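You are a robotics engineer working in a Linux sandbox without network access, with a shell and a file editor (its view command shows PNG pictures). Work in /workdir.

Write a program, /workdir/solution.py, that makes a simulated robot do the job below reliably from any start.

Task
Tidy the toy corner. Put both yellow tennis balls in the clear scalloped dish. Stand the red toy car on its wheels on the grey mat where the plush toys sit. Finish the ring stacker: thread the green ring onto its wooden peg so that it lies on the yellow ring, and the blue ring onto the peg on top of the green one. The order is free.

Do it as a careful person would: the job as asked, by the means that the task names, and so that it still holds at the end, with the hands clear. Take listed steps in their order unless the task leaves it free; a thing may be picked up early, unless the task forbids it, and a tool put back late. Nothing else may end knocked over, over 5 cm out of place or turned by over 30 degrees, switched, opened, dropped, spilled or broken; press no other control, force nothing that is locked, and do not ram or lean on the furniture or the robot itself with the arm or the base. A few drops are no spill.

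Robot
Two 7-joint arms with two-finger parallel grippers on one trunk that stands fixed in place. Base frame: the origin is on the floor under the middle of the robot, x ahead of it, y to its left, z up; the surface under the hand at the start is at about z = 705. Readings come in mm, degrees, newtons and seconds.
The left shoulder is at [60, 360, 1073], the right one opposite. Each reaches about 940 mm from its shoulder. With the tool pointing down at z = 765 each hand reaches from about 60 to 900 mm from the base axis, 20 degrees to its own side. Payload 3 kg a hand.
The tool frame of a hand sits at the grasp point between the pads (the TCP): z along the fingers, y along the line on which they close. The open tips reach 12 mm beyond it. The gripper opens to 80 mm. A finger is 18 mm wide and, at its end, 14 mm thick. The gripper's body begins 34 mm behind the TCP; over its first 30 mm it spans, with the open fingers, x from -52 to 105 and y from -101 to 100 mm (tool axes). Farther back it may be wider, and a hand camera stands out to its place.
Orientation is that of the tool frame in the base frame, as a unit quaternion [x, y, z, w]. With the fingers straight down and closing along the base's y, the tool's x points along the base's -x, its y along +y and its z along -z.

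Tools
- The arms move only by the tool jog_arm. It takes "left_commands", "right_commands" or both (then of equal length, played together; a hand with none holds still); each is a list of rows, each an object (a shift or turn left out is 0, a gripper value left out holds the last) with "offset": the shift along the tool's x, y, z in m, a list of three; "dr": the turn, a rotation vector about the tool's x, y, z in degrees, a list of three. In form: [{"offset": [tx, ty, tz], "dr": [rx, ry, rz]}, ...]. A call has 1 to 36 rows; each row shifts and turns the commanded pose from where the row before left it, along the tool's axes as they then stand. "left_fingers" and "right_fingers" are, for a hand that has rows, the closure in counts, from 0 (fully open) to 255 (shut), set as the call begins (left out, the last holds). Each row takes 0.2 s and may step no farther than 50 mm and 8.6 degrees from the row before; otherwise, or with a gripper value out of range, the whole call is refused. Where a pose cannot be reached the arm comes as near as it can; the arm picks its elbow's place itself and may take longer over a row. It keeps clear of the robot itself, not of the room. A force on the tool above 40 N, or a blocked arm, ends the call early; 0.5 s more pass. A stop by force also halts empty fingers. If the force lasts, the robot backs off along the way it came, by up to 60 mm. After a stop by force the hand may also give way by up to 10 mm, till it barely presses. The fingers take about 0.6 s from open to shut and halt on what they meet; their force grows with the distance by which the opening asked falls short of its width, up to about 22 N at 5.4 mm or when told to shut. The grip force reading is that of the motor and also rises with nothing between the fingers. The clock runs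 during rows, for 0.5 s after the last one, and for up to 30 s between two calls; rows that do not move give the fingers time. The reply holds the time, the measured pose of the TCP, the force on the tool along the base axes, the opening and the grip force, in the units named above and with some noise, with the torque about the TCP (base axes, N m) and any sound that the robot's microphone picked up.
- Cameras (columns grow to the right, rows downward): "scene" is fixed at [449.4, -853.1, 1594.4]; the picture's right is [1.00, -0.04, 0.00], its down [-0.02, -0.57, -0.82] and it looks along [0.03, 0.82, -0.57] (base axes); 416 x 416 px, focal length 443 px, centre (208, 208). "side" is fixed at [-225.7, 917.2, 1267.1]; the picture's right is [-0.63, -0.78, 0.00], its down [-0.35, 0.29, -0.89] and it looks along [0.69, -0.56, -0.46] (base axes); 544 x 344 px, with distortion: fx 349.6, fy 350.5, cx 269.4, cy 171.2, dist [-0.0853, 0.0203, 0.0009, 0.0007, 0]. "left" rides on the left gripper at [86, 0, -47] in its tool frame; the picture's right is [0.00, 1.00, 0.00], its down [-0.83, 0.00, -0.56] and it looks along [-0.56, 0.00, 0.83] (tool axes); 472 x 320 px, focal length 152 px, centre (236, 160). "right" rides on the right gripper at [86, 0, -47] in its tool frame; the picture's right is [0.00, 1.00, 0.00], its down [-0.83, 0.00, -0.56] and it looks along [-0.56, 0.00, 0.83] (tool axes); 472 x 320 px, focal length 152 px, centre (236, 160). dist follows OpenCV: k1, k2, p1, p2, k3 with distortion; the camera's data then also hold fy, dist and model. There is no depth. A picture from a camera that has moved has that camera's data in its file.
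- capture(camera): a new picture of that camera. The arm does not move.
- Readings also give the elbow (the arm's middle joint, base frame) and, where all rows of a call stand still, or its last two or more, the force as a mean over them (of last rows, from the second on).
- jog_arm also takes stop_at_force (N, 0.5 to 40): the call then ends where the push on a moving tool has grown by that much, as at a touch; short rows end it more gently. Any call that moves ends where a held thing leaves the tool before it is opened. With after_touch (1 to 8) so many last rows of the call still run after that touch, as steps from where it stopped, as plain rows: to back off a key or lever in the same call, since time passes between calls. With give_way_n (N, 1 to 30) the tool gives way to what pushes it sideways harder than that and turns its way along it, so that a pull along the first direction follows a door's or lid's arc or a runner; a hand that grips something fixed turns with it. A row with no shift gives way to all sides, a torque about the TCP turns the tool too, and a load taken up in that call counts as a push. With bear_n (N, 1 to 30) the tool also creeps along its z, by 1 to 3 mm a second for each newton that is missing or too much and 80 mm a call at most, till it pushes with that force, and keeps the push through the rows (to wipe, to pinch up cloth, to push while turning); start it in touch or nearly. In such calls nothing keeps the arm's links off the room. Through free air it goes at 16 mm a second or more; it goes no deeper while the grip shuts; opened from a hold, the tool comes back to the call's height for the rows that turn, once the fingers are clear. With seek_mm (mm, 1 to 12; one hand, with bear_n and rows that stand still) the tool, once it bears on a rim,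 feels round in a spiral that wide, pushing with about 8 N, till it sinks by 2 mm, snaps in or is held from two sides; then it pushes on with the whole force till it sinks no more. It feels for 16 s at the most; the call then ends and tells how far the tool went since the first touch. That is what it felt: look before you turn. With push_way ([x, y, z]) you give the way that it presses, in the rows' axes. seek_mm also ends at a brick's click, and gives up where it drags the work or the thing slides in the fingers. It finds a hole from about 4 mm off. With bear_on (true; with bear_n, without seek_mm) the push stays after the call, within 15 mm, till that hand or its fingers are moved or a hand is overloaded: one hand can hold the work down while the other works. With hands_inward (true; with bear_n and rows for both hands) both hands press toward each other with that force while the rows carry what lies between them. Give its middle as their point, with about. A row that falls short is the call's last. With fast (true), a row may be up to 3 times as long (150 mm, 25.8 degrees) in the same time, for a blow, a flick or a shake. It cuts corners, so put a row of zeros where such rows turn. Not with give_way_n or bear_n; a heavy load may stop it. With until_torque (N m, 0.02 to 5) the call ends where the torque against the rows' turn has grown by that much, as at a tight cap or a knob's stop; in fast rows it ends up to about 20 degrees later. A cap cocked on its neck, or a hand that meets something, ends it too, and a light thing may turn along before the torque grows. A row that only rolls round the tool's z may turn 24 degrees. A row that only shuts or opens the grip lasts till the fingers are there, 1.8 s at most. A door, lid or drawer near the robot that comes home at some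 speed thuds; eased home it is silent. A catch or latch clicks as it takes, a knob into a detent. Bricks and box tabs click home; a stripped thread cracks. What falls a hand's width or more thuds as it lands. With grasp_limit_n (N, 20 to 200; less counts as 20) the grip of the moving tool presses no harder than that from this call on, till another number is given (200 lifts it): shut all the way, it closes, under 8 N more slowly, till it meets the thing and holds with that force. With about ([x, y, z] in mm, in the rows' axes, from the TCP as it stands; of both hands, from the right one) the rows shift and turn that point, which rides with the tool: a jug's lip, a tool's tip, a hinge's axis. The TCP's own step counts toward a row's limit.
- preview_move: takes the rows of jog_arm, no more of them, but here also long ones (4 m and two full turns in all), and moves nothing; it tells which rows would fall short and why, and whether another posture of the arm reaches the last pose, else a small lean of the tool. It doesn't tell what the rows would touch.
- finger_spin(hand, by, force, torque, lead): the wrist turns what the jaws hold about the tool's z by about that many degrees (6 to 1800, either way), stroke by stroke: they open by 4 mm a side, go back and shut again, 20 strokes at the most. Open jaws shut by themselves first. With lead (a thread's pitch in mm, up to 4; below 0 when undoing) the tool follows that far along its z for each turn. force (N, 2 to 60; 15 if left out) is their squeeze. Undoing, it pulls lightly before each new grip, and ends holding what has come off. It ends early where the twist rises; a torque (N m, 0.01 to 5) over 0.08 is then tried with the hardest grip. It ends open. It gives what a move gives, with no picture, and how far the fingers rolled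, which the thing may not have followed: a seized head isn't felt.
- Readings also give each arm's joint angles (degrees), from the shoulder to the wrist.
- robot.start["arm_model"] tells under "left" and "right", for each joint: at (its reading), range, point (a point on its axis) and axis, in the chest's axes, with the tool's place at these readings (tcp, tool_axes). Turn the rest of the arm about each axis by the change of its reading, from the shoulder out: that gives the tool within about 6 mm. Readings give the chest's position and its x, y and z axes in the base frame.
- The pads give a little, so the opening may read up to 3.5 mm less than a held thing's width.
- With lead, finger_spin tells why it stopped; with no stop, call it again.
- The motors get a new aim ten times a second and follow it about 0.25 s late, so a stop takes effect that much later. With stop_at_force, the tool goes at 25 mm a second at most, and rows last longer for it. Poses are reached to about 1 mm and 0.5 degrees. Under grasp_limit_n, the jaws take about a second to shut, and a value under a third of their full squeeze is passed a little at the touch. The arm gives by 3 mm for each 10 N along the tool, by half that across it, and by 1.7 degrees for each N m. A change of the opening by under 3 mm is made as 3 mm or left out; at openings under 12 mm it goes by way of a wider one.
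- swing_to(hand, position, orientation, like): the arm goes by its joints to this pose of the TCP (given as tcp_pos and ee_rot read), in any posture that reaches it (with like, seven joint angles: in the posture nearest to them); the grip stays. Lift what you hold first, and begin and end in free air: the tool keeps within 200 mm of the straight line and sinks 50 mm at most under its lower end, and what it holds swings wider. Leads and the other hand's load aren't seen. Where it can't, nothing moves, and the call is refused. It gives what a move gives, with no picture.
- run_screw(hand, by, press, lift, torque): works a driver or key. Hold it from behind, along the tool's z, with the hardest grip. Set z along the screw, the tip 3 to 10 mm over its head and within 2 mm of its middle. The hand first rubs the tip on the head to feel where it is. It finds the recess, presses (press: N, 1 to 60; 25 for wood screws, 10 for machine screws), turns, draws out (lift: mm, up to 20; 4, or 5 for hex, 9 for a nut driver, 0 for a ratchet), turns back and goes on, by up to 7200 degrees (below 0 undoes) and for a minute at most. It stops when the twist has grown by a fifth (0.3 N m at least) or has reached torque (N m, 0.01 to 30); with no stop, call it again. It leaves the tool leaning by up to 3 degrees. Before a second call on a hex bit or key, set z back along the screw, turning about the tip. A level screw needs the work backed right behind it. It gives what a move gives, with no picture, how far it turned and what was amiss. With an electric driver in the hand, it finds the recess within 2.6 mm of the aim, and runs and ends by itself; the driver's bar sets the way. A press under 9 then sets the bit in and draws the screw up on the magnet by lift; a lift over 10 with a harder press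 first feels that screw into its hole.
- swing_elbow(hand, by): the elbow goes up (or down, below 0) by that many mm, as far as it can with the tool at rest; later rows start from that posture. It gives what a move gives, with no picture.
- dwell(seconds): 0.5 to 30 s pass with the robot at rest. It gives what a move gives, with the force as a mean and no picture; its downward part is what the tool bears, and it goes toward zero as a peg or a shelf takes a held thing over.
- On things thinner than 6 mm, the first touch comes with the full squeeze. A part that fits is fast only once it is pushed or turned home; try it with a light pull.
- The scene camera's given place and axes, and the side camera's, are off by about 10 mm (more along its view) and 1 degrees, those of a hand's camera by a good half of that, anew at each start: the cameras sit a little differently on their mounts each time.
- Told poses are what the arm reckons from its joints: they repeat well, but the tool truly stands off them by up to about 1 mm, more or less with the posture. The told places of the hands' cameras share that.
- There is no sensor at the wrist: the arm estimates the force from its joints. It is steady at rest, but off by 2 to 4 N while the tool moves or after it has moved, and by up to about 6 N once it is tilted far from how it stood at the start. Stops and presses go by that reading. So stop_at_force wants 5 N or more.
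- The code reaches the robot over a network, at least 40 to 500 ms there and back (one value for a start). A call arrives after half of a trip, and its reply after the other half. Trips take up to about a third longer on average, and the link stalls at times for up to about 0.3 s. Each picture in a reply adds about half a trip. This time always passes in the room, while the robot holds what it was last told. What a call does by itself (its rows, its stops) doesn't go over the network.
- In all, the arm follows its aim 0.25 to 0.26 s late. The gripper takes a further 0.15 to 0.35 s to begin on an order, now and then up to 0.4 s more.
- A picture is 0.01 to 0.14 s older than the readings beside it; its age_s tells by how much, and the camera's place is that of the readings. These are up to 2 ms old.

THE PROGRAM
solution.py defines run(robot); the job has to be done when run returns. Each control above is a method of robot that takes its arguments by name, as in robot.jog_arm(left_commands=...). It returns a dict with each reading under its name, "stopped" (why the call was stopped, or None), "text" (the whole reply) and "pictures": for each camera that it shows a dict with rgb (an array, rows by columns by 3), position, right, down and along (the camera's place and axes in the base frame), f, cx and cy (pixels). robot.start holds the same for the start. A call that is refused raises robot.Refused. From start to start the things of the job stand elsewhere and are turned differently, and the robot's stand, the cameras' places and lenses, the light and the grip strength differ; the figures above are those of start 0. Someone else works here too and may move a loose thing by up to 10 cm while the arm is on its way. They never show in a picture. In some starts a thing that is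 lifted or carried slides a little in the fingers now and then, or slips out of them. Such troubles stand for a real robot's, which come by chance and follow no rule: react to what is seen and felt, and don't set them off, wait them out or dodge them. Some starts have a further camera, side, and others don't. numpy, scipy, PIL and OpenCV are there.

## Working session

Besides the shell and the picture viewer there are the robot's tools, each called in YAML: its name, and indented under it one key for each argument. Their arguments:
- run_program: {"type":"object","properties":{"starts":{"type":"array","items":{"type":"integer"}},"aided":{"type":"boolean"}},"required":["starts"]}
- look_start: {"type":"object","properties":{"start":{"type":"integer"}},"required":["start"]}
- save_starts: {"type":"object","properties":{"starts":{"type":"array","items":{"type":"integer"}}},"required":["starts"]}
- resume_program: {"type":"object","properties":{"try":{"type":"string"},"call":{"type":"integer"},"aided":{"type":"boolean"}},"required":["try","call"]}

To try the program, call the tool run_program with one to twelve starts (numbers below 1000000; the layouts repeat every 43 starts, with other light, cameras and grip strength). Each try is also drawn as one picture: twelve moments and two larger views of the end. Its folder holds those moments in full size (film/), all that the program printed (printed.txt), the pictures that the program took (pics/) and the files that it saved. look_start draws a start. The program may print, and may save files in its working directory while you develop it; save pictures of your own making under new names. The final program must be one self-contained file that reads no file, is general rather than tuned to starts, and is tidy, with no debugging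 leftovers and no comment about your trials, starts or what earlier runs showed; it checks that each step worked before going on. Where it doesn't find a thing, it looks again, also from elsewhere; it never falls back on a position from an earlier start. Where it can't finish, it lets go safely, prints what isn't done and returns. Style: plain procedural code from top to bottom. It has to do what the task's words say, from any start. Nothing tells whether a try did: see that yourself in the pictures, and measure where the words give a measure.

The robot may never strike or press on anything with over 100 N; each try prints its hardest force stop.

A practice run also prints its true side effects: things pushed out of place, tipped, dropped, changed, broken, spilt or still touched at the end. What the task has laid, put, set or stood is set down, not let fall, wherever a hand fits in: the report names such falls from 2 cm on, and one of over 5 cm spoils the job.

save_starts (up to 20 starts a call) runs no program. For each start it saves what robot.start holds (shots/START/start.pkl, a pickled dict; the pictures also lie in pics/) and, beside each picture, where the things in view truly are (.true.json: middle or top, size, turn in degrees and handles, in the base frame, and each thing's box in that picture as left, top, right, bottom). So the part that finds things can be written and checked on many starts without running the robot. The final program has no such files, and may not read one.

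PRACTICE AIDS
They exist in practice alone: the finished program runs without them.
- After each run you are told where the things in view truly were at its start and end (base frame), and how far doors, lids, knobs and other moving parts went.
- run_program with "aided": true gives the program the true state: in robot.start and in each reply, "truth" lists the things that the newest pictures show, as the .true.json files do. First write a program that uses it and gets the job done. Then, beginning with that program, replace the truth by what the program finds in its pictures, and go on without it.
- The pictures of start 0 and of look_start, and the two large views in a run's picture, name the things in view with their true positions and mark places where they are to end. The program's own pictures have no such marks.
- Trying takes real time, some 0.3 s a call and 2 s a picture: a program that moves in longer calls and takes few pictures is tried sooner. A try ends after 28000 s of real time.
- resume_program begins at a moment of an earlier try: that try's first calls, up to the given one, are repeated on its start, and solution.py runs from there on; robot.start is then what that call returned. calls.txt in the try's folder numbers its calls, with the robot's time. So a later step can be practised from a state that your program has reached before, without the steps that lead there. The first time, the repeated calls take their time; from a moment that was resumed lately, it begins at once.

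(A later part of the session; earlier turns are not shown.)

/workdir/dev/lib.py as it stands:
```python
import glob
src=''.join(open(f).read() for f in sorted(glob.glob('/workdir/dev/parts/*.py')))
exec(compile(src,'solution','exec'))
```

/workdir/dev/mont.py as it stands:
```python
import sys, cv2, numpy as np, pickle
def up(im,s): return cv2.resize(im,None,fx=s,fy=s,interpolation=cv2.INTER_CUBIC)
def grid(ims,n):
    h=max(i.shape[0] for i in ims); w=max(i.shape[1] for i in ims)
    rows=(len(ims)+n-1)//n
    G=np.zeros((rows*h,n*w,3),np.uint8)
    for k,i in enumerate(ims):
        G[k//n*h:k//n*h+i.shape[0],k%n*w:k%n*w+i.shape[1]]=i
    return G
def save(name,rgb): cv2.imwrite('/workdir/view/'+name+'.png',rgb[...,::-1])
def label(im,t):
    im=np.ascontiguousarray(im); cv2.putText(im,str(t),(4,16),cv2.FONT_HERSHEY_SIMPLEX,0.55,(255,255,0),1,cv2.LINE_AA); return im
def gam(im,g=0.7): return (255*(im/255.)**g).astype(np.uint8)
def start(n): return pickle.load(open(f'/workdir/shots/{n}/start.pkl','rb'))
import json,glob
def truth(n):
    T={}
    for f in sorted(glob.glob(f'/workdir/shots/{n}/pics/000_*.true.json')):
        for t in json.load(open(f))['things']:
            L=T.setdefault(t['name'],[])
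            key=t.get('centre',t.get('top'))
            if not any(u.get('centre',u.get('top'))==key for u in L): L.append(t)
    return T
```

run_program:
  starts: [73,74,75,76,77,78,80,81,82,83,84,165]
  aided: true

```text
start 73: the program ran to its end; ended at 332 s after 142 calls; force stops 0; side effects: none; picture: runs/024_start73/film.png
truly, at the start (base frame, mm): tennis ball middle [568.0, 20.0, 738.0], turned -122.0 degrees; clear scalloped dish middle [550.0, -159.0, 720.0], turned -90.0 degrees; tennis ball middle [453.0, 202.0, 738.0], turned 113.0 degrees; toy car middle [875.0, -123.0, 736.0], turned -92.0 degrees; grey top top [915.0, 209.0, 705.0], turned -90.0 degrees; green stacking ring middle [470.0, -328.0, 714.0], turned -3.0 degrees; ring stacker middle [658.0, -393.0, 776.0], turned -97.0 degrees; blue stacking ring middle [530.0, -499.0, 714.0], turned -90.0 degrees; yellow stacking ring middle [658.0, -393.0, 766.0], turned -97.0 degrees; orange stacking ring middle [658.0, -393.0, 748.0], turned -97.0 degrees; red stacking ring middle [658.0, -393.0, 730.0], turned -97.0 degrees; red cube block middle [680.0, -590.0, 721.0], turned -90.0 degrees; blue cylinder block middle [658.0, -643.0, 724.0], turned -73.0 degrees
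truly, at the end (base frame, mm): tennis ball middle [584.0, -128.0, 742.0], turned -122.0 degrees; clear scalloped dish middle [550.0, -159.0, 720.0], turned -90.0 degrees; tennis ball middle [510.0, -162.0, 742.0], turned 113.0 degrees; toy car middle [807.0, 90.0, 736.0], turned -151.0 degrees; grey top top [915.0, 209.0, 705.0], turned -90.0 degrees; green stacking ring middle [659.0, -392.0, 784.0], turned -15.0 degrees; ring stacker middle [658.0, -393.0, 776.0], turned -97.0 degrees; blue stacking ring middle [657.0, -393.0, 802.0], turned -91.0 degrees
truly, parts that move: shape sorter lid turns from 0 (shut) to 115 (open) degrees: -0 at the start, -0 to -0 on the way, -0 at the end; front wheels of the red toy car turns from 0 (shut) to 360 (open) degrees: 0 at the start, -0.1 to 262.6 on the way, 262.1 at the end; rear wheels of the red toy car turns from 0 (shut) to 360 (open) degrees: 0 at the start, 0 to 3.1 on the way, 3.1 at the end
t181 grasp blue right place False (0.2s)
end t332 pics 39 cpu 77

start 74: the program ran to its end; ended at 329 s after 142 calls; force stops 0; side effects: none; picture: runs/024_start74/film.png
truly, at the start (base frame, mm): tennis ball middle [708.0, 298.0, 738.0], turned 114.0 degrees; clear scalloped dish middle [562.0, 86.0, 720.0], turned 82.0 degrees; tennis ball middle [381.0, 343.0, 738.0], turned 104.0 degrees; toy car middle [866.0, 37.0, 736.0], turned -143.0 degrees; grey top top [915.0, 408.0, 705.0], turned -90.0 degrees; green stacking ring middle [317.0, 33.0, 714.0], turned 143.0 degrees; ring stacker middle [761.0, -185.0, 776.0], turned 166.0 degrees; blue stacking ring middle [633.0, -202.0, 714.0], turned -142.0 degrees; yellow stacking ring middle [761.0, -185.0, 766.0], turned 166.0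 degrees; orange stacking ring middle [761.0, -185.0, 748.0], turned 166.0 degrees; red stacking ring middle [761.0, -185.0, 730.0], turned 166.0 degrees; front wheels of the red toy car middle [837.0, 15.0, 721.0], turned to -0.0 degrees (shut 0.0, open 360.0); red cube block middle [680.0, -390.0, 721.0], turned -90.0 degrees
truly, at the end (base frame, mm): tennis ball middle [580.0, 122.0, 742.0], turned 114.0 degrees; clear scalloped dish middle [562.0, 86.0, 720.0], turned 82.0 degrees; tennis ball middle [528.0, 52.0, 742.0], turned 104.0 degrees; toy car middle [845.0, 337.0, 736.0], turned 164.0 degrees; grey top top [915.0, 408.0, 705.0], turned -90.0 degrees; green stacking ring middle [762.0, -183.0, 784.0], turned -148.0 degrees; ring stacker middle [761.0, -185.0, 776.0], turned 166.0 degrees; blue stacking ring middle [762.0, -186.0, 802.0], turned -142.0 degrees
truly, parts that move: front wheels of the red toy car turns from 0 (shut) to 360 (open) degrees: -0 at the start, -0.8 to 0.5 on the way, -0.6 at the end; shape sorter lid turns from 0 (shut) to 115 (open) degrees: -0 at the start, -0 to -0 on the way, -0 at the end; rear wheels of the red toy car turns from 0 (shut) to 360 (open) degrees: -0 at the start, -1.4 to 98.5 on the way, 98.5 at the end
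end t329 pics 36 cpu 72

start 75: the program ran to its end; ended at 350 s after 144 calls; force stops 0; side effects: none; picture: runs/024_start75/film.png
truly, at the start (base frame, mm): tennis ball middle [589.0, 69.0, 738.0], turned -143.0 degrees; clear scalloped dish middle [550.0, -197.0, 720.0], turned 61.0 degrees; tennis ball middle [332.0, -163.0, 738.0], turned -42.0 degrees; toy car middle [882.0, -327.0, 736.0], turned -138.0 degrees; grey top top [915.0, 259.0, 705.0], turned -90.0 degrees; green stacking ring middle [312.0, -276.0, 714.0], turned 2.0 degrees; ring stacker middle [700.0, -427.0, 776.0], turned -90.0 degrees; blue stacking ring middle [530.0, -487.0, 714.0], turned -90.0 degrees; yellow stacking ring middle [700.0, -427.0, 766.0], turned -90.0 degrees; orange stacking ring middle [700.0, -427.0, 748.0], turned -90.0 degrees; red cube block middle [680.0, -540.0, 721.0], turned -90.0 degrees; blue cylinder block middle [658.0, -593.0, 724.0], turned -73.0 degrees; red stacking ring middle [700.0, -427.0, 730.0], turned -90.0 degrees; yellow triangle block middle [685.0, -643.0, 724.0], turned -56.0 degrees; green hexagon block middle [658.0, -699.0, 724.0], turned -39.0 degrees; shape sorter lid middle [813.0, -615.0, 794.0], turned to -0.0 degrees (shut 0.0, open 115.0)
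truly, at the end (base frame, mm): tennis ball middle [561.0, -167.0, 742.0], turned -143.0 degrees; clear scalloped dish middle [550.0, -197.0, 720.0], turned 61.0 degrees; tennis ball middle [516.0, -234.0, 742.0], turned -41.0 degrees; toy car middle [854.0, 201.0, 736.0], turned -165.0 degrees; grey top top [915.0, 259.0, 705.0], turned -90.0 degrees; green stacking ring middle [700.0, -427.0, 784.0], turned -103.0 degrees; ring stacker middle [700.0, -427.0, 776.0], turned -90.0 degrees; blue stacking ring middle [699.0, -427.0, 802.0], turned -75.0 degrees
truly, parts that move: shape sorter lid turns from 0 (shut) to 115 (open) degrees: -0 at the start, -0 to -0 on the way, -0 at the end; front wheels of the red toy car turns from 0 (shut) to 360 (open) degrees: 0 at the start, -6.3 to 95.7 on the way, 95.7 at the end; rear wheels of the red toy car turns from 0 (shut) to 360 (open) degrees: 0 at the start, -1.9 to 3.2 on the way, 3.2 at the end
end t350 pics 40 cpu 77

start 76: the program ran to its end; ended at 277 s after 128 calls; force stops 0; side effects: none; picture: runs/024_start76/film.png
truly, at the start (base frame, mm): tennis ball middle [477.0, 654.0, 738.0], turned -175.0 degrees; clear scalloped dish middle [500.0, 409.0, 720.0], turned -90.0 degrees; tennis ball middle [256.0, 689.0, 738.0], turned 170.0 degrees; toy car middle [954.0, 244.0, 736.0], turned -109.0 degrees; grey top top [865.0, 559.0, 705.0], turned -90.0 degrees; green stacking ring middle [422.0, 133.0, 714.0], turned 165.0 degrees; ring stacker middle [584.0, 176.0, 776.0], turned 35.0 degrees; blue stacking ring middle [612.0, -40.0, 714.0], turned 32.0 degrees; yellow stacking ring middle [584.0, 176.0, 766.0], turned 35.0 degrees; orange stacking ring middle [584.0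, 176.0, 748.0], turned 35.0 degrees; red stacking ring middle [584.0, 176.0, 730.0], turned 35.0 degrees; red cube block middle [630.0, -240.0, 721.0], turned -90.0 degrees
truly, at the end (base frame, mm): tennis ball middle [543.0, 394.0, 742.0], turned -174.0 degrees; clear scalloped dish middle [500.0, 409.0, 720.0], turned -90.0 degrees; tennis ball middle [460.0, 418.0, 742.0], turned 167.0 degrees; toy car middle [805.0, 485.0, 736.0], turned 3.0 degrees; grey top top [865.0, 559.0, 705.0], turned -90.0 degrees; green stacking ring middle [586.0, 177.0, 784.0], turned 165.0 degrees; ring stacker middle [584.0, 176.0, 776.0], turned 35.0 degrees; blue stacking ring middle [584.0, 176.0, 802.0], turned 35.0 degrees; glockenspiel mallet middle [512.0, -570.0, 713.0], turned -90.0 degrees
truly, parts that move: shape sorter lid turns from 0 (shut) to 115 (open) degrees: -0 at the start, -0 to -0 on the way, -0 at the end; front wheels of the red toy car turns from 0 (shut) to 360 (open) degrees: -0 at the start, -4.4 to -0 on the way, -1.7 at the end; rear wheels of the red toy car turns from 0 (shut) to 360 (open) degrees: -0 at the start, -480.4 to -0 on the way, -475.3 at the end; top grey drawer slides from 0 (shut) to 296 (open) mm: 0 at the start, 0 to 0 on the way, 0 at the end
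end t277 pics 35 cpu 58

start 77: the program ran to its end; ended at 282 s after 121 calls; force stops 0; side effects: none; picture: runs/024_start77/film.png
truly, at the start (base frame, mm): tennis ball middle [627.0, 495.0, 738.0], turned 46.0 degrees; clear scalloped dish middle [542.0, 183.0, 720.0], turned 175.0 degrees; tennis ball middle [303.0, 279.0, 738.0], turned -41.0 degrees; toy car middle [928.0, 108.0, 736.0], turned 56.0 degrees; grey top top [915.0, 408.0, 705.0], turned -90.0 degrees; green stacking ring middle [403.0, -100.0, 714.0], turned 85.0 degrees; ring stacker middle [668.0, -63.0, 776.0], turned -98.0 degrees; blue stacking ring middle [551.0, -7.0, 714.0], turned 8.0 degrees; yellow stacking ring middle [668.0, -63.0, 766.0], turned -98.0 degrees; orange stacking ring middle [668.0, -63.0, 748.0], turned -98.0 degrees; red stacking ring middle [668.0, -63.0, 730.0], turned -98.0 degrees; left birch drawer middle [431.0, -106.0, 591.0], slid to 0.0 (shut 0.0, open 304.0)
truly, at the end (base frame, mm): tennis ball middle [566.0, 139.0, 742.0], turned 46.0 degrees; clear scalloped dish middle [542.0, 183.0, 720.0], turned 175.0 degrees; tennis ball middle [507.0, 201.0, 742.0], turned -41.0 degrees; toy car middle [856.0, 336.0, 736.0], turned 164.0 degrees; grey top top [915.0, 408.0, 705.0], turned -90.0 degrees; green stacking ring middle [669.0, -63.0, 784.0], turned 83.0 degrees; ring stacker middle [669.0, -63.0, 776.0], turned -98.0 degrees; blue stacking ring middle [669.0, -62.0, 802.0], turned 8.0 degrees
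truly, parts that move: left birch drawer slides from 0 (shut) to 304 (open) mm: 0 at the start, 0 to 0 on the way, 0 at the end; shape sorter lid turns from 0 (shut) to 115 (open) degrees: -0 at the start, -0 to -0 on the way, -0 at the end; rear wheels of the red toy car turns from 0 (shut) to 360 (open) degrees: 0 at the start, 0 to 14.1 on the way, 14.1 at the end; front wheels of the red toy car turns from 0 (shut) to 360 (open) degrees: 0 at the start, 0 to 237.8 on the way, 237 at the end
end t282 pics 35 cpu 56

start 78: the program ran to its end; ended at 325 s after 147 calls; force stops 0; side effects: none; picture: runs/024_start78/film.png
truly, at the start (base frame, mm): tennis ball middle [643.0, 378.0, 738.0], turned 62.0 degrees; clear scalloped dish middle [552.0, 48.0, 720.0], turned 174.0 degrees; tennis ball middle [453.0, 295.0, 738.0], turned -4.0 degrees; toy car middle [914.0, 63.0, 736.0], turned -113.0 degrees; grey top top [865.0, 458.0, 705.0], turned -90.0 degrees; green stacking ring middle [318.0, 47.0, 714.0], turned -157.0 degrees; ring stacker middle [650.0, -189.0, 776.0], turned -90.0 degrees; blue stacking ring middle [480.0, -249.0, 714.0], turned -90.0 degrees; yellow stacking ring middle [650.0, -189.0, 766.0], turned -90.0 degrees; orange stacking ring middle [650.0, -189.0, 748.0], turned -90.0 degrees; red stacking ring middle [650.0, -189.0, 730.0], turned -90.0 degrees; red cube block middle [630.0, -340.0, 721.0], turned -90.0 degrees; blue cylinder block middle [608.0, -393.0, 724.0], turned -73.0 degrees; shape sorter lid middle [763.0, -415.0, 794.0], turned to -0.0 degrees (shut 0.0, open 115.0)
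truly, at the end (base frame, mm): tennis ball middle [522.0, 74.0, 742.0], turned 62.0 degrees; clear scalloped dish middle [552.0, 48.0, 720.0], turned 174.0 degrees; tennis ball middle [592.0, 20.0, 742.0], turned -4.0 degrees; toy car middle [797.0, 386.0, 736.0], turned -135.0 degrees; grey top top [865.0, 458.0, 705.0], turned -90.0 degrees; green stacking ring middle [651.0, -190.0, 784.0], turned -139.0 degrees; ring stacker middle [650.0, -189.0, 776.0], turned -90.0 degrees; blue stacking ring middle [651.0, -189.0, 802.0], turned -76.0 degrees; green hexagon block middle [608.0, -499.0, 724.0], turned -39.0 degrees
truly, parts that move: shape sorter lid turns from 0 (shut) to 115 (open) degrees: -0 at the start, -0 to -0 on the way, -0 at the end; front wheels of the red toy car turns from 0 (shut) to 360 (open) degrees: -0 at the start, -340.8 to -0 on the way, -340.8 at the end; rear wheels of the red toy car turns from 0 (shut) to 360 (open) degrees: -0 at the start, -338.8 to -0 on the way, -211.8 at the end
t57 grasp car left drag False (0.3s)
t62 approach car FAILED (3.0s)
t67 forget car@[915.  64. 737.] (0.0s)
t210 STOP jog_arm  the held thing left the tool; the commanded pose i
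end t325 pics 42 cpu 82

start 80: the program ran to its end; ended at 431 s after 183 calls; force stops 0; side effects: none; picture: runs/024_start80/film.png
truly, at the start (base frame, mm): tennis ball middle [702.0, 328.0, 738.0], turned 84.0 degrees; clear scalloped dish middle [551.0, -35.0, 720.0], turned -20.0 degrees; tennis ball middle [479.0, 299.0, 738.0], turned 140.0 degrees; toy car middle [897.0, -129.0, 736.0], turned 34.0 degrees; grey top top [915.0, 208.0, 705.0], turned -90.0 degrees; green stacking ring middle [382.0, -375.0, 714.0], turned -150.0 degrees; ring stacker middle [824.0, -315.0, 776.0], turned -152.0 degrees; blue stacking ring middle [528.0, -351.0, 714.0], turned 37.0 degrees; yellow stacking ring middle [824.0, -315.0, 766.0], turned -152.0 degrees; orange stacking ring middle [824.0, -315.0, 748.0], turned -152.0 degrees; red stacking ring middle [824.0, -315.0, 730.0], turned -152.0 degrees; red cube block middle [680.0, -590.0, 721.0], turned -90.0 degrees
truly, at the end (base frame, mm): tennis ball middle [702.0, 328.0, 738.0], turned 84.0 degrees; clear scalloped dish middle [551.0, -35.0, 720.0], turned -20.0 degrees; tennis ball middle [521.0, -8.0, 742.0], turned 140.0 degrees; toy car middle [809.0, 89.0, 736.0], turned 59.0 degrees; grey top top [915.0, 208.0, 705.0], turned -90.0 degrees; green stacking ring middle [825.0, -313.0, 784.0], turned 179.0 degrees; ring stacker middle [824.0, -315.0, 776.0], turned -152.0 degrees; blue stacking ring middle [825.0, -315.0, 802.0], turned 57.0 degrees
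truly, parts that move: shape sorter lid turns from 0 (shut) to 115 (open) degrees: -0 at the start, -0 to -0 on the way, -0 at the end; rear wheels of the red toy car turns from 0 (shut) to 360 (open) degrees: 0 at the start, -0.4 to 0.6 on the way, -0.2 at the end; front wheels of the red toy car turns from 0 (shut) to 360 (open) degrees: 0 at the start, -0.7 to 1.6 on the way, 1.6 at the end
t191 plan_pick ball@[704. 327. 738.] NONE (2.5s)
t198 approach ball FAILED (7.2s)
t237 plan_pick ball@[703. 327. 738.] NONE (2.8s)
t245 approach ball FAILED (6.6s)
t265 carry place None (1.0s)
t265 carry place None (0.9s)
t265 carry place None (0.9s)
t265 carry shift None (0.9s)
t265 carry shift None (0.9s)
t265 carry shift None (1.0s)
t276 plan_pick ball@[704. 327. 738.] NONE (2.6s)
t284 approach ball FAILED (4.0s)
t291 plan_pick ball@[703. 327. 738.] NONE (2.7s)
t307 approach ball FAILED (7.9s)
t307 plan_pick ball@[704. 327. 738.] NONE (2.5s)
t322 approach ball FAILED (4.8s)
t322 plan_pick ball@[704. 327. 738.] NONE (2.7s)
t328 approach ball FAILED (4.3s)
t328 plan_pick ball@[704. 327. 738.] NONE (2.3s)
t333 approach ball FAILED (4.0s)
t333 plan_pick ball@[704. 327. 738.] NONE (2.5s)
t349 approach ball FAILED (4.7s)
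t349 plan_pick ball@[704. 327. 738.] NONE (2.6s)
t365 approach ball FAILED (5.2s)
t365 plan_pick ball@[704. 327. 738.] NONE (2.5s)
t365 approach ball FAILED (4.2s)
t365 plan_pick ball@[704. 327. 738.] NONE (2.5s)
t383 approach ball FAILED (4.8s)
t383 plan_pick ball@[704. 327. 738.] NONE (2.5s)
t388 approach ball FAILED (4.1s)
t388 plan_pick ball@[704. 327. 738.] NONE (2.6s)
t394 approach ball FAILED (4.1s)
t394 plan_pick ball@[704. 327. 738.] NONE (2.4s)
t399 approach ball FAILED (4.0s)
Not done: the two tennis balls are not both in the dish
end t431 pics 50 cpu 138

start 81: the program ran to its end; ended at 355 s after 140 calls; force stops 0; side effects: none; picture: runs/024_start81/film.png
truly, at the start (base frame, mm): tennis ball middle [700.0, 319.0, 738.0], turned 86.0 degrees; clear scalloped dish middle [567.0, 64.0, 720.0], turned 102.0 degrees; tennis ball middle [297.0, 273.0, 738.0], turned -52.0 degrees; toy car middle [873.0, 29.0, 736.0], turned -113.0 degrees; grey top top [915.0, 308.0, 705.0], turned -90.0 degrees; green stacking ring middle [309.0, -2.0, 714.0], turned -95.0 degrees; ring stacker middle [880.0, -212.0, 776.0], turned 76.0 degrees; blue stacking ring middle [605.0, -282.0, 714.0], turned -60.0 degrees; yellow stacking ring middle [880.0, -212.0, 766.0], turned 76.0 degrees; orange stacking ring middle [880.0, -212.0, 748.0], turned 76.0 degrees; red stacking ring middle [880.0, -212.0, 730.0], turned 76.0 degrees; front wheels of the red toy car middle [859.0, -4.0, 721.0], turned to -0.0 degrees (shut 0.0, open 360.0); red cube block middle [680.0, -490.0, 721.0], turned -90.0 degrees
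truly, at the end (base frame, mm): tennis ball middle [594.0, 91.0, 742.0], turned 87.0 degrees; clear scalloped dish middle [567.0, 64.0, 720.0], turned 102.0 degrees; tennis ball middle [520.0, 62.0, 742.0], turned -52.0 degrees; toy car middle [855.0, 235.0, 736.0], turned -21.0 degrees; grey top top [915.0, 308.0, 705.0], turned -90.0 degrees; green stacking ring middle [882.0, -210.0, 784.0], turned -167.0 degrees; ring stacker middle [880.0, -212.0, 776.0], turned 76.0 degrees; blue stacking ring middle [881.0, -213.0, 802.0], turned -110.0 degrees
truly, parts that move: front wheels of the red toy car turns from 0 (shut) to 360 (open) degrees: -0 at the start, -2.9 to 0.2 on the way, -2.9 at the end; shape sorter lid turns from 0 (shut) to 115 (open) degrees: -0 at the start, -0 to -0 on the way, -0 at the end; left birch drawer slides from 0 (shut) to 304 (open) mm: 0 at the start, 0 to 0 on the way, 0 at the end; middle birch drawer slides from 0 (shut) to 304 (open) mm: 0 at the start, 0 to 0 on the way, 0 at the end; rear wheels of the red toy car turns from 0 (shut) to 360 (open) degrees: -0 at the start, -400.1 to -0 on the way, -399.1 at the end; top grey drawer slides from 0 (shut) to 296 (open) mm: 0 at the start, 0 to 0 on the way, 0 at the end; middle grey drawer slides from 0 (shut) to 296 (open) mm: 0 at the start, 0 to 0 on the way, 0 at the end
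end t355 pics 37 cpu 73

start 82: the program ran to its end; ended at 319 s after 128 calls; force stops 0; side effects: none; picture: runs/024_start82/film.png
truly, at the start (base frame, mm): tennis ball middle [649.0, 358.0, 738.0], turned -157.0 degrees; clear scalloped dish middle [521.0, 135.0, 720.0], turned -76.0 degrees; tennis ball middle [250.0, 154.0, 738.0], turned 48.0 degrees; toy car middle [778.0, 147.0, 736.0], turned 1.0 degrees; grey top top [865.0, 458.0, 705.0], turned -90.0 degrees; green stacking ring middle [266.0, -250.0, 714.0], turned 135.0 degrees; ring stacker middle [667.0, -127.0, 776.0], turned 85.0 degrees; blue stacking ring middle [480.0, -255.0, 714.0], turned -90.0 degrees; yellow stacking ring middle [667.0, -127.0, 766.0], turned 85.0 degrees; orange stacking ring middle [667.0, -127.0, 748.0], turned 85.0 degrees; red stacking ring middle [667.0, -127.0, 730.0], turned 85.0 degrees; red cube block middle [630.0, -340.0, 721.0], turned -90.0 degrees; blue cylinder block middle [608.0, -393.0, 724.0], turned -73.0 degrees; shape sorter lid middle [763.0, -415.0, 794.0], turned to -0.0 degrees (shut 0.0, open 115.0); yellow triangle block middle [635.0, -443.0, 724.0], turned -56.0 degrees; rear wheels of the red toy car middle [742.0, 146.0, 721.0], turned to 0.0 degrees (shut 0.0, open 360.0)
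truly, at the end (base frame, mm): tennis ball middle [551.0, 160.0, 742.0], turned -157.0 degrees; clear scalloped dish middle [521.0, 135.0, 720.0], turned -76.0 degrees; tennis ball middle [472.0, 121.0, 742.0], turned 48.0 degrees; toy car middle [806.0, 385.0, 736.0], turned 2.0 degrees; grey top top [865.0, 458.0, 705.0], turned -90.0 degrees; green stacking ring middle [668.0, -126.0, 784.0], turned -162.0 degrees; ring stacker middle [667.0, -127.0, 776.0], turned 85.0 degrees; blue stacking ring middle [668.0, -126.0, 802.0], turned -90.0 degrees; green hexagon block middle [608.0, -499.0, 724.0], turned -39.0 degrees
truly, parts that move: shape sorter lid turns from 0 (shut) to 115 (open) degrees: -0 at the start, -0 to -0 on the way, -0 at the end; rear wheels of the red toy car turns from 0 (shut) to 360 (open) degrees: 0 at the start, -293.9 to 0 on the way, -289.2 at the end; front wheels of the red toy car turns from 0 (shut) to 360 (open) degrees: 0 at the start, -289.1 to 0 on the way, -285.9 at the end; left birch drawer slides from 0 (shut) to 304 (open) mm: 0 at the start, 0 to 0 on the way, 0 at the end; top grey drawer slides from 0 (shut) to 296 (open) mm: 0 at the start, 0 to 0 on the way, 0 at the end; middle grey drawer slides from 0 (shut) to 296 (open) mm: 0 at the start, 0 to 0 on the way, 0 at the end
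t59 grasp car left place False (0.2s)
end t319 pics 36 cpu 70

start 83: the program ran to its end; ended at 314 s after 135 calls; force stops 0; side effects: none; picture: runs/024_start83/film.png
truly, at the start (base frame, mm): tennis ball middle [600.0, 324.0, 738.0], turned 119.0 degrees; clear scalloped dish middle [588.0, -56.0, 720.0], turned -165.0 degrees; tennis ball middle [399.0, 228.0, 738.0], turned 63.0 degrees; toy car middle [852.0, -100.0, 736.0], turned 167.0 degrees; grey top top [965.0, 208.0, 705.0], turned -90.0 degrees; green stacking ring middle [483.0, -247.0, 714.0], turned -176.0 degrees; ring stacker middle [744.0, -338.0, 776.0], turned 117.0 degrees; blue stacking ring middle [597.0, -388.0, 714.0], turned -166.0 degrees; yellow stacking ring middle [744.0, -338.0, 766.0], turned 117.0 degrees; orange stacking ring middle [744.0, -338.0, 748.0], turned 117.0 degrees; red stacking ring middle [744.0, -338.0, 730.0], turned 117.0 degrees; front wheels of the red toy car middle [817.0, -92.0, 721.0], turned to -0.0 degrees (shut 0.0, open 360.0)
truly, at the end (base frame, mm): tennis ball middle [553.0, -40.0, 742.0], turned 119.0 degrees; clear scalloped dish middle [588.0, -56.0, 720.0], turned -165.0 degrees; tennis ball middle [632.0, -73.0, 742.0], turned 49.0 degrees; toy car middle [905.0, 195.0, 736.0], turned 168.0 degrees; grey top top [965.0, 208.0, 705.0], turned -90.0 degrees; green stacking ring middle [745.0, -338.0, 784.0], turned 145.0 degrees; ring stacker middle [744.0, -338.0, 776.0], turned 117.0 degrees; blue stacking ring middle [744.0, -338.0, 802.0], turned -166.0 degrees
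truly, parts that move: front wheels of the red toy car turns from 0 (shut) to 360 (open) degrees: -0 at the start, -1.4 to 2.2 on the way, -1.1 at the end; left birch drawer slides from 0 (shut) to 304 (open) mm: 0 at the start, 0 to 0 on the way, 0 at the end; shape sorter lid turns from 0 (shut) to 115 (open) degrees: -0 at the start, -0 to -0 on the way, -0 at the end; top grey drawer slides from 0 (shut) to 296 (open) mm: 0 at the start, 0 to 0 on the way, 0 at the end; rear wheels of the red toy car turns from 0 (shut) to 360 (open) degrees: -0 at the start, -0 to 3.9 on the way, 3.8 at the end; middle grey drawer slides from 0 (shut) to 296 (open) mm: 0 at the start, 0 to 0 on the way, 0 at the end
end t314 pics 37 cpu 70

start 84: the program ran to its end; ended at 256 s after 116 calls; force stops 0; side effects: none; picture: runs/024_start84/film.png
truly, at the start (base frame, mm): tennis ball middle [663.0, 503.0, 738.0], turned 65.0 degrees; clear scalloped dish middle [500.0, 296.0, 720.0], turned -90.0 degrees; tennis ball middle [453.0, 546.0, 738.0], turned -18.0 degrees; toy car middle [872.0, 180.0, 736.0], turned 120.0 degrees; grey top top [865.0, 458.0, 705.0], turned -90.0 degrees; green stacking ring middle [408.0, -99.0, 714.0], turned 69.0 degrees; ring stacker middle [841.0, -71.0, 776.0], turned -56.0 degrees; blue stacking ring middle [515.0, -101.0, 714.0], turned -47.0 degrees; yellow stacking ring middle [841.0, -71.0, 766.0], turned -56.0 degrees; orange stacking ring middle [841.0, -71.0, 748.0], turned -56.0 degrees; red stacking ring middle [841.0, -71.0, 730.0], turned -56.0 degrees; red cube block middle [630.0, -340.0, 721.0], turned -90.0 degrees
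truly, at the end (base frame, mm): tennis ball middle [538.0, 270.0, 742.0], turned 79.0 degrees; clear scalloped dish middle [500.0, 296.0, 720.0], turned -90.0 degrees; tennis ball middle [488.0, 333.0, 742.0], turned -18.0 degrees; toy car middle [806.0, 385.0, 736.0], turned 125.0 degrees; grey top top [865.0, 458.0, 705.0], turned -90.0 degrees; green stacking ring middle [842.0, -72.0, 784.0], turned 81.0 degrees; ring stacker middle [841.0, -71.0, 776.0], turned -56.0 degrees; blue stacking ring middle [841.0, -72.0, 802.0], turned -18.0 degrees; green hexagon block middle [608.0, -499.0, 724.0], turned -39.0 degrees
truly, parts that move: shape sorter lid turns from 0 (shut) to 115 (open) degrees: -0 at the start, -0 to -0 on the way, -0 at the end; rear wheels of the red toy car turns from 0 (shut) to 360 (open) degrees: 0 at the start, -0.3 to 0 on the way, -0 at the end; front wheels of the red toy car turns from 0 (shut) to 360 (open) degrees: 0 at the start, -1 to 0.1 on the way, -0.8 at the end; music box drum turns from 0 (shut) to 360 (open) degrees: 0 at the start, 0 to 0 on the way, 0 at the end
end t256 pics 34 cpu 63

start 165: the program ran to its end; ended at 308 s after 146 calls; force stops 0; side effects: none; picture: runs/024_start165/film.png
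truly, at the start (base frame, mm): tennis ball middle [614.0, 551.0, 738.0], turned -37.0 degrees; clear scalloped dish middle [500.0, 333.0, 720.0], turned -90.0 degrees; tennis ball middle [310.0, 563.0, 738.0], turned 63.0 degrees; toy car middle [941.0, 197.0, 736.0], turned 18.0 degrees; grey top top [865.0, 459.0, 705.0], turned -90.0 degrees; green stacking ring middle [295.0, -43.0, 714.0], turned -70.0 degrees; ring stacker middle [837.0, 44.0, 776.0], turned -162.0 degrees; blue stacking ring middle [548.0, -77.0, 714.0], turned -1.0 degrees; yellow stacking ring middle [837.0, 44.0, 766.0], turned -162.0 degrees
truly, at the end (base frame, mm): tennis ball middle [528.0, 300.0, 742.0], turned -30.0 degrees; clear scalloped dish middle [500.0, 333.0, 720.0], turned -90.0 degrees; tennis ball middle [461.0, 341.0, 742.0], turned 63.0 degrees; toy car middle [999.0, 216.0, 736.0], turned 18.0 degrees; grey top top [865.0, 459.0, 705.0], turned -90.0 degrees; green stacking ring middle [838.0, 44.0, 784.0], turned 56.0 degrees; ring stacker middle [837.0, 44.0, 776.0], turned -162.0 degrees; blue stacking ring middle [838.0, 45.0, 802.0], turned -1.0 degrees; green hexagon block middle [608.0, -499.0, 724.0], turned -39.0 degrees
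truly, parts that move: shape sorter lid turns from 0 (shut) to 115 (open) degrees: -0 at the start, -0 to -0 on the way, -0 at the end; rear wheels of the red toy car turns from 0 (shut) to 360 (open) degrees: -0 at the start, -0 to 217.9 on the way, 217.9 at the end; front wheels of the red toy car turns from 0 (shut) to 360 (open) degrees: -0 at the start, -0 to 219.8 on the way, 219.8 at the end; music box drum turns from 0 (shut) to 360 (open) degrees: 0 at the start, 0 to 0 on the way, 0 at the end; music box crank turns from 0 (shut) to 360 (open) degrees: -0 at the start, -0 to -0 on the way, -0 at the end
t54 grasp car left drag False (0.2s)
t58 approach car FAILED (3.1s)
t68 forget car@[939. 197. 737.] (0.0s)
t68 plan_pick car@[996. 216. 736.] NONE (0.3s)
t71 approach car FAILED (1.7s)
t238 plan_pick car@[997. 216. 736.] NONE (0.3s)
t245 approach car FAILED (2.0s)
t245 plan_pick car@[997. 216. 736.] NONE (0.3s)
t248 approach car FAILED (2.1s)
t248 plan_pick car@[997. 216. 736.] NONE (0.3s)
t251 approach car FAILED (2.1s)
t251 plan_pick car@[997. 216. 736.] NONE (0.3s)
t255 approach car FAILED (2.1s)
t255 plan_pick car@[997. 216. 736.] NONE (0.3s)
t258 approach car FAILED (2.0s)
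t258 plan_pick car@[997. 216. 736.] NONE (0.3s)
t263 approach car FAILED (2.2s)
t263 plan_pick car@[997. 216. 736.] NONE (0.3s)
t267 approach car FAILED (2.3s)
t267 plan_pick car@[997. 216. 736.] NONE (0.3s)
t270 approach car FAILED (2.0s)
t270 plan_pick car@[997. 216. 736.] NONE (0.3s)
t274 approach car FAILED (2.0s)
t274 plan_pick car@[997. 216. 736.] NONE (0.3s)
t277 approach car FAILED (1.9s)
t277 plan_pick car@[997. 216. 736.] NONE (0.3s)
t280 approach car FAILED (2.1s)
t280 plan_pick car@[997. 216. 736.] NONE (0.3s)
t283 approach car FAILED (2.1s)
Not done: the red car is not on the mat
end t308 pics 48 cpu 94
```

```bash
cd /workdir && grep -E "survey" runs/024_start80/log.txt; sed -n '/t18[0-9] plan_pick ball/,/t284 /p' runs/024_start80/log.txt | cut -c1-210 | head -75; echo; echo 165; sed -n '/survey/,/t71 /p' runs/024_start165/log.txt | cut -c1-200 | head -30
```

```text
t41 survey scene [  1.4  -2.6 -19.8] [ 0.2 -0.  -0.4] right [-2.8 -1.   3.1] [-0.1  0.7 -0.5] left [-0.9  1.8 -6.8] [-0.7 -0.2 -0.4] side [-4.5 -3.   3.6] [0.1 0.  0.7] corner [713.9 -17.3 705. ] (12.5s)

165
t38 survey scene [-1.1 -2.1 -2.8] [-0.4 -0.1  0.2] right [-2.5  2.5  9.6] [-0.7 -0.2 -0. ] left [-2.2 -2.4  4.7] [-0.7 -0.3 -0.4] side [10.4 -2.7  8.7] [-0.3  0.1  0.2] corner [658.6 235.8 705. ] (12.
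t38 plan_pick car@[940. 198. 736.] left drag c38.9 head 18 lean 38 -> [780. 245. 736.] (1.6s)
  #20 t42 swing_to l   p [718.5 262.9 935.1] q [16, 26, -5, 108, -34, 41, -86] dq 1 F [0.5, -1.8, -0.3] w 79.9  
  #21 t44 swing_to l   p [886.1 180.4 897.2] q [20, 55, -10, 71, -29, 25, -122] dq 2 F [0.5, 0.6, -0.2] w 79.9  
 #22 look 7 left ma(q0.31 d385)@[658. 235. 705.] st(q0.83 d291)[-1.9 -0.2] ca(q0.95 d246)[-4.5 -0.7]y0
t44 plan_pick car@[937. 196. 736.] left drag c37.2 head 18 lean 38 -> [780. 230. 736.] (1.7s)
  #23 t47 jog_arm l 1  p [883.2 179.2 896. ] q [21, 55, -11, 72, -30, 25, -121]  F [-0.7, -1.2, -0.8] w 79.9  
  #24 t52 jog_arm l 20  p [882.6 178.1 796.2] q [21, 67, -13, 65, -31, 20, -116]  F [0.7, -0.7, 0.3] w 79.9  
 #25 look 8 left ca?(q0.96 d168)[-3.9 -0.2]y0
      moved toy car [941.0, 197.0, 736.0] -> [999.0, 216.0, 736.0]
  #26 t54 jog_arm l 7  p [881.7 178.7 896.1] q [20, 54, -10, 72, -31, 25, -120]  F [0.9, 0.2, -0.4] w 79.9  
t54 grasp car left drag False (0.2s)
t54 plan_pick car@[938. 197. 737.] left drag c37.2 head 18 lean 38 -> [780. 230. 736.] (1.8s)
  #27 t58 swing_to l   p [884.9 178.8 897. ] q [22, 55, -12, 71, -28, 25, -122] dq 2 F [0.3, 0.0, -0.8] w 79.9  
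 #28 look 9 left ma(q0.33 d385)@[658. 235. 705.] st(q0.93 d290)[-1.9 -0.3] ca?(q0.99 d259)[-2.8  0.2]y0
t58 approach car FAILED (3.1s)
  #29 t61 swing_to l   p [923.8 214.3 995.9] q [19, 53, -12, 63, -32, 29, -118] dq 2 F [1.6, 0.2, 0.2] w 79.9  
  #30 t62 swing_to l   p [899.6 173.4 887.9] q [20, 64, -8, 54, -26, 42, -116] dq 2 F [-0.1, 0.5, 0.4] w 79.9  
 #31 look 10 left ma(q0.35 d390)@[658. 235. 705.] st(q0.87 d289)[-2.  -0.2] ca?(q0.99 d241)[-4.6  0.5]y1
  #32 t66 swing_to l   p [ 932.   207.8 1027.2] q [13, 54, -3, 56, -29, 36, -138] dq 0 F [0.9, -0.6, 0.3] w 79.9  
  #33 t68 swing_to l   p [893.7 196.1 958.1] q [10, 49, 2, 72, -17, 26, -156] dq 2 F [-0.3, 0.0, -0.2] w 79.9  
 #34 look 11 left ma(q0.43 d437)@[658. 235. 705.] st(q0.57 d345)[-1.8 -0.2] ca(q0.99 d309)[-3.4  0. ]y1
t68 forget car@[939. 197. 737.] (0.0s)
t68 check_on car False (3.4s)
t68 plan_pick car@[996. 216. 736.] NONE (0.3s)
  #35 t71 swing_to l   p [773.3 239.1 971.6] q [11, 30, -1, 94, -2, 44, -168] dq 1 F [-0.9, -0.5, 0.8] w 79.9  
```

View /workdir/runs/024_start80/film.png

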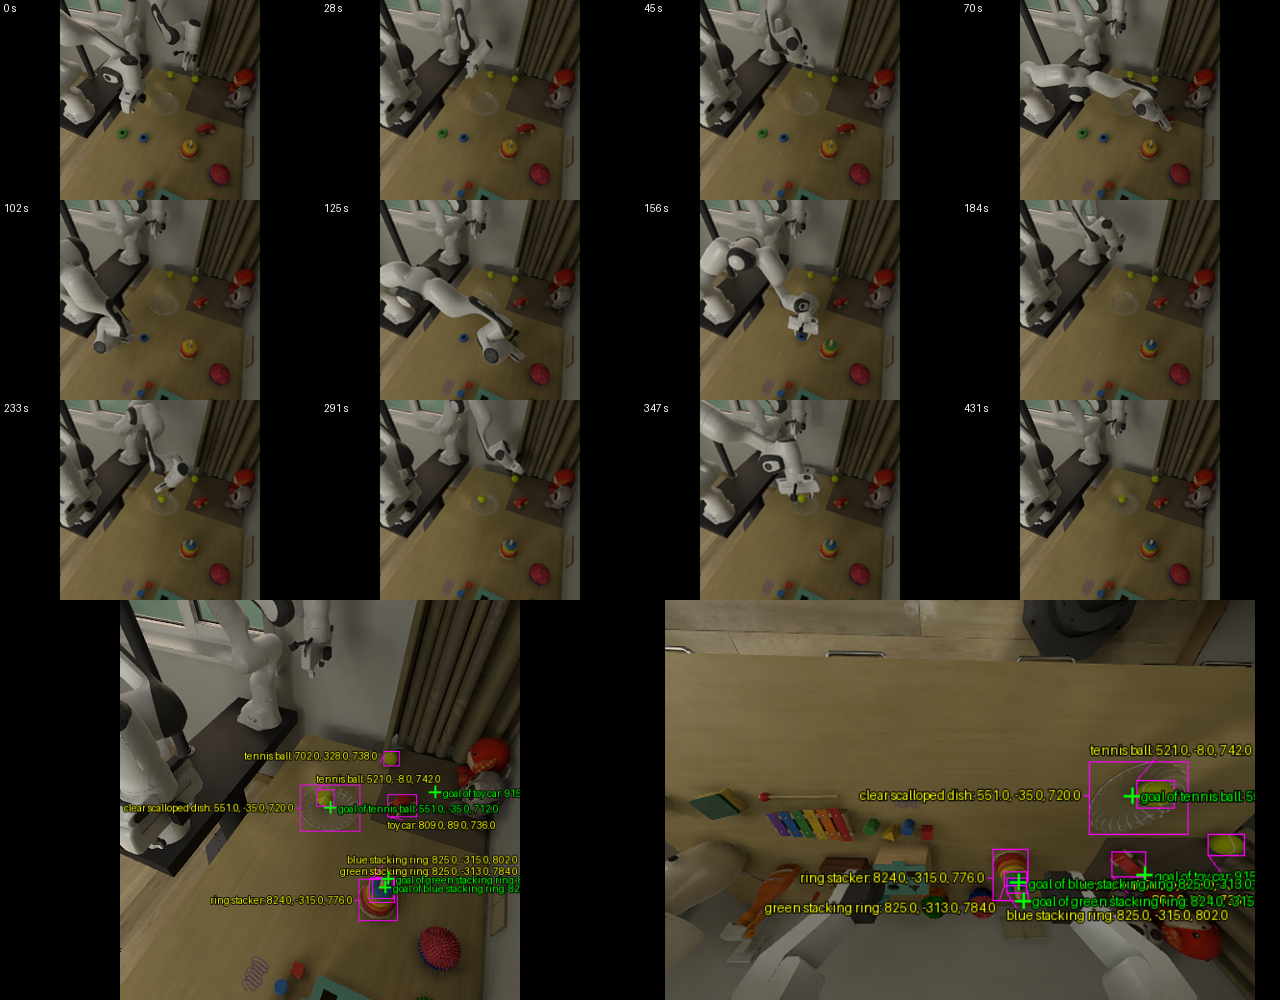

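```bash
cd /workdir && awk '/t191 plan_pick/{p=1} p{print; n++} n>72{exit}' runs/024_start80/log.txt | cut -c1-200; sed -n 28,60p runs/021_start37/calls.txt >/dev/null; cd dev; python t_plan.py 37 38
```

```text
t191 plan_pick ball@[704. 327. 738.] NONE (2.5s)
  #85 t197 swing_to l   p [ 664.6  114.8 1039.7] q [30, 16, 1, 108, -51, 55, -40] dq 2 F [-0.6, -2.7, 1.5] w 80.0  
  #86 t198 swing_to l   p [575.7 296.2 947.7] q [19, 18, -4, 113, -23, 76, -34] dq 1 F [1.9, -2.3, 1.0] w 80.0  
 #87 look 25 left ba(q0.89 d340)[ 1.4 -0.8] ba(q0.90 d317)[ 1.6 -0.9]
t198 approach ball FAILED (7.2s)
t198 plan_pick ball@[481. 298. 738.] left place c3.5 head 150 lean 30 -> [526. -12. 743.] (1.6s)
  #88 t202 swing_to l   p [562.1 191.3 939.4] q [26, 16, 1, 117, -28, 68, -24] dq 1 F [0.8, -0.6, 2.8] w 80.0  
  #89 t204 swing_to l   p [504.3 285.2 884.9] q [17, 16, -4, 125, -8, 68, -12] dq 1 F [-0.1, -0.8, 1.3] w 80.0  
 #90 look 26 left ba(q0.93 d240)[ 0.9 -0.6]
t204 plan_pick ball@[480. 298. 738.] left place c3.8 head 150 lean 30 -> [526. -12. 743.] (1.7s)
  #91 t206 jog_arm l 1  p [502.8 284.1 884. ] q [17, 16, -4, 125, -8, 68, -13]  F [0.0, -1.0, 1.5] w 80.0  
  #92 t211 jog_arm l 20  p [503.7 285.5 784.8] q [16, 28, -4, 124, -8, 56, -11]  F [-0.2, -0.3, 1.9] w 80.0  
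 #93 look 27 left ba(q0.93 d139)[ 1.  -0.8]
  #94 t214 jog_arm l 11  p [481.2 296.8 742.1] q [16, 32, -4, 128, -9, 49, -10]  F [0.3, -1.7, 1.9] w 80.0  
  #95 t216 jog_arm l 1 255 p [481.3 297.  741.7] q [16, 32, -4, 128, -9, 49, -11]  F [1.4, -1.9, 1.3] w 48.0  
t216 grasp ball left place True (0.1s)
  #96 t220 jog_arm l 10  p [501.  161.3 758.8] q [24, 36, 1, 115, -3, 59, -3]  F [0.6, 0.1, 0.8] w 43.6  
 #97 look 28 scene ma(q0.81 d1177)@[713. -17. 705.] di(q0.85 d1163)[ 0.5 -2. ] st(q0.41 d976)[ 1.  -1.9] ca(q0.94 d1218)[-0.2 -1.9]y-0 ba(q0.84 d1393)[ 1.3 -0.9] bl(q0.80 d929)[ 0.6 -1.6] baH[ 1.5 -0.
  #98 t225 jog_arm l 13  p [528.8 -12.3 785.3] q [33, 49, 6, 86, 0, 75, 8]  F [-0.1, -0.7, 1.0] w 43.6  
 #99 look 29 left di(q0.84 d161)[-2.5  0.8] baH[ 1.3 -0.4  5.6]
t225 carry place [523.1  -8.8 743. ] (2.9s)
  #100 t226 jog_arm l 1  p [525.1 -10.  784.8] q [32, 48, 6, 87, 0, 74, 8]  F [0.0, -1.1, 0.7] w 43.6  
  #101 t229 jog_arm l 10  p [523.9  -9.3 747.2] q [33, 52, 6, 86, -1, 72, 8]  F [0.4, -1.1, 0.9] w 43.6  
t229 lower True z 0.5 (0.0s)
  #102 t230 jog_arm l 1 0 p [523.9  -9.3 747.2] q [33, 52, 6, 86, -1, 72, 8]  F [0.3, -1.1, 1.5] w 79.6  
  #103 t233 jog_arm l 10  p [545.4 -21.7 891. ] q [32, 43, 7, 80, 0, 87, 8]  F [0.7, -1.0, 0.9] w 79.6  
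 #104 look 30 left di(q0.81 d254)[-1.8 -0.4] ba(q0.59 d457)[ 1.4 -0.9] ba(q0.93 d243)[ 1.2 -0.4]
t233 plan_pick ball@[703. 327. 738.] left place c11.8 head 120 lean 45 -> [549. -83. 748.] (1.4s)
  #105 t237 swing_to l   p [722.6 294.4 876.1] q [19, 57, -7, 62, -25, 95, -41] dq 1 F [0.3, -1.0, 1.5] w 79.6  
 #106 look 31 left ba(q0.93 d241)[ 1.4 -0.6]
t237 plan_pick ball@[703. 327. 738.] NONE (2.8s)
  #107 t243 swing_to l   p [652.2 125.3 882.2] q [30, 41, 0, 87, -30, 77, -37] dq 1 F [0.1, -1.2, 2.3] w 79.6  
  #108 t245 swing_to l   p [576.3 294.9 947.8] q [19, 18, -4, 113, -23, 76, -34] dq 1 F [0.8, -1.4, 0.9] w 79.6  
 #109 look 32 left ba(q0.87 d340)[ 1.4 -0.8]
t245 approach ball FAILED (6.6s)
t245 plan_pick ball@[703. 327. 738.] left place c11.1 head 120 lean 45 -> [551. -85. 748.] (1.4s)
  #110 t250 swing_to l   p [629.9 131.9 909.1] q [29, 35, -5, 90, -9, 78, -41] dq 1 F [0.2, -1.0, 1.1] w 79.6  
  #111 t252 swing_to l   p [722.6 294.6 876.4] q [22, 57, -11, 62, -22, 94, -43] dq 1 F [0.4, -2.3, 0.6] w 79.6  
 #112 look 33 left ba(q0.92 d240)[ 1.4 -0.8]
t252 plan_pick ball@[703. 327. 738.] left place c10.3 head 120 lean 45 -> [551. -85. 753.] (1.5s)
  #113 t255 jog_arm l 1  p [722.6 294.4 876.2] q [22, 57, -11, 62, -22, 94, -42]  F [0.9, -2.0, 1.1] w 79.6  
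  #114 t260 jog_arm l 21  p [722.6 293.8 775.5] q [21, 68, -10, 56, -21, 90, -40]  F [-0.5, -2.3, 1.4] w 79.6  
 #115 look 34 left ba(q0.95 d138)[ 1.2 -0.7]
  #116 t263 jog_arm l 10  p [704.6 325.4 740.5] q [19, 66, -11, 66, -22, 81, -38]  F [1.0, -1.4, 1.8] w 79.6  
  #117 t265 jog_arm l 1 255 p [704.5 325.2 740.3] q [19, 66, -11, 67, -22, 81, -38]  F [1.2, -2.1, 3.1] w 43.9  
t265 grasp ball left place True (0.1s)
t265 carry place None (1.0s)
t265 carry place None (0.9s)
t265 carry place None (0.9s)
t265 carry shift None (0.9s)
t265 carry shift None (0.9s)
t265 carry shift None (1.0s)
  #118 t272 jog_arm l 7  p [704.3 325.  735.3] q [19, 66, -11, 66, -22, 81, -38]  F [0.8, -2.9, 3.4] w 43.5 stopped in row 3 (left hand): the force on the tool changed by as much as was asked; the com
t272 glide short by [-0.2 -0.2 20.3] (0.0s)
  #119 t273 jog_arm l 1 0 p [704.3 325.1 735.3] q [19, 66, -11, 66, -22, 81, -38]  F [0.8, -3.7, 2.3] w 79.5  
  #120 t276 jog_arm l 10  p [722.2 294.3 870. ] q [21, 57, -11, 62, -22, 94, -42]  F [1.0, -1.4, 1.0] w 79.5  
 #121 look 35 left ba(q0.92 d235)[ 1.6 -0.6]
t276 plan_pick ball@[704. 327. 738.] NONE (2.6s)
  #122 t282 swing_to l   p [ 691.9  122.3 1010.5] q [29, 35, -3, 76, -20, 84, -40] dq 0 F [1.1, -2.1, 1.2] w 79.5  
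  #123 t284 swing_to l   p [576.1 296.7 948.3] q [20, 18, -5, 113, -23, 75, -34] dq 0 F [0.8, -2.1, 1.6] w 79.5  
 #124 look 36 left ba(q0.88 d341)[ 1.8 -0.7]
t284 approach ball FAILED (4.0s)
t284 plan_pick ball@[704. 327. 738.] left place c10.4 head 60 lean 45 -> [551. -85. 753.] (1.6s)
  #125 t289 swing_to l   p [498.1 196.9 850.4] q [33, 22, 0, 127, -43, 65, -58] dq 1 F [1.0, -1.9, 2.3] w 79.5  
  #126 t291 swing_to l   p [684.8 294.1 876.6] q [26, 29, -14, 114, -62, 43, -56] dq 1 F [0.2, -3.3, 1.6] w 79.5  
 #127 look 37 left ba(q0.93 d241)[ 1.5 -0.6]
t291 plan_pick ball@[703. 327. 738.] NONE (2.7s)
  #128 t297 swing_to l   p [684.6 293.7 994.5] q [26, 16, -12, 115, -56, 51, -68] dq 1 F [0.8, -3.8, 1.6] w 79.5  
  #129 t299 swing_to l   p [ 484.4  274.4 1068.9] q [-11, -25, 30, 146, -22, 52, -40] dq 1 F [1.2, -3.7, 1.2] w 79.5  
  #130 t302 swing_to l   p [ 360.2  293.  1094.6] q [12, -46, 0, 155, 0, 71, 12] dq 1 F [0.5, -0.9, 1.2] w 79.5  
  #131 t304 swing_to r   p [ 621.4 -272.3 1077.9] q [11, -4, -1, 127, -14, 41, -81] dq 1 F [0.2, 0.0, -0.7] w 80.0  
  #132 t307 swing_to r   p [562.3 194.6 948.6] q [50, 32, -3, 102, -33, 15, -133] dq 3 F [0.5, 1.3, 1.2] w 80.0  
 #133 look 38 right ma(q0.82 d418)@[713. -17. 705.] di(q0.84 d394)[ 0.1 -1.4] ca(q0.82 d388)[-0.1 -1.9]y-0 ba(q0.88 d332)[ 1.7 -0.6]
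37 10s ca:r place c9 L49 t28 z18 | gr:r place c5 L44 t-22 z158 | bl:r place c4 L44 t-30 z158 | ball NONE | ba:l place c4 L15 t2 z45
38 10s ca:l drag182 c25 L21 t81 z0 | ca:l place c3 L43 t0 z18 | gr:r place c6 L44 t82 z158 | bl:r place c4 L44 t-28 z158 | ba:l place c3 L0 t0 z45 | ba:r place c5 L0 t-2 z45
```

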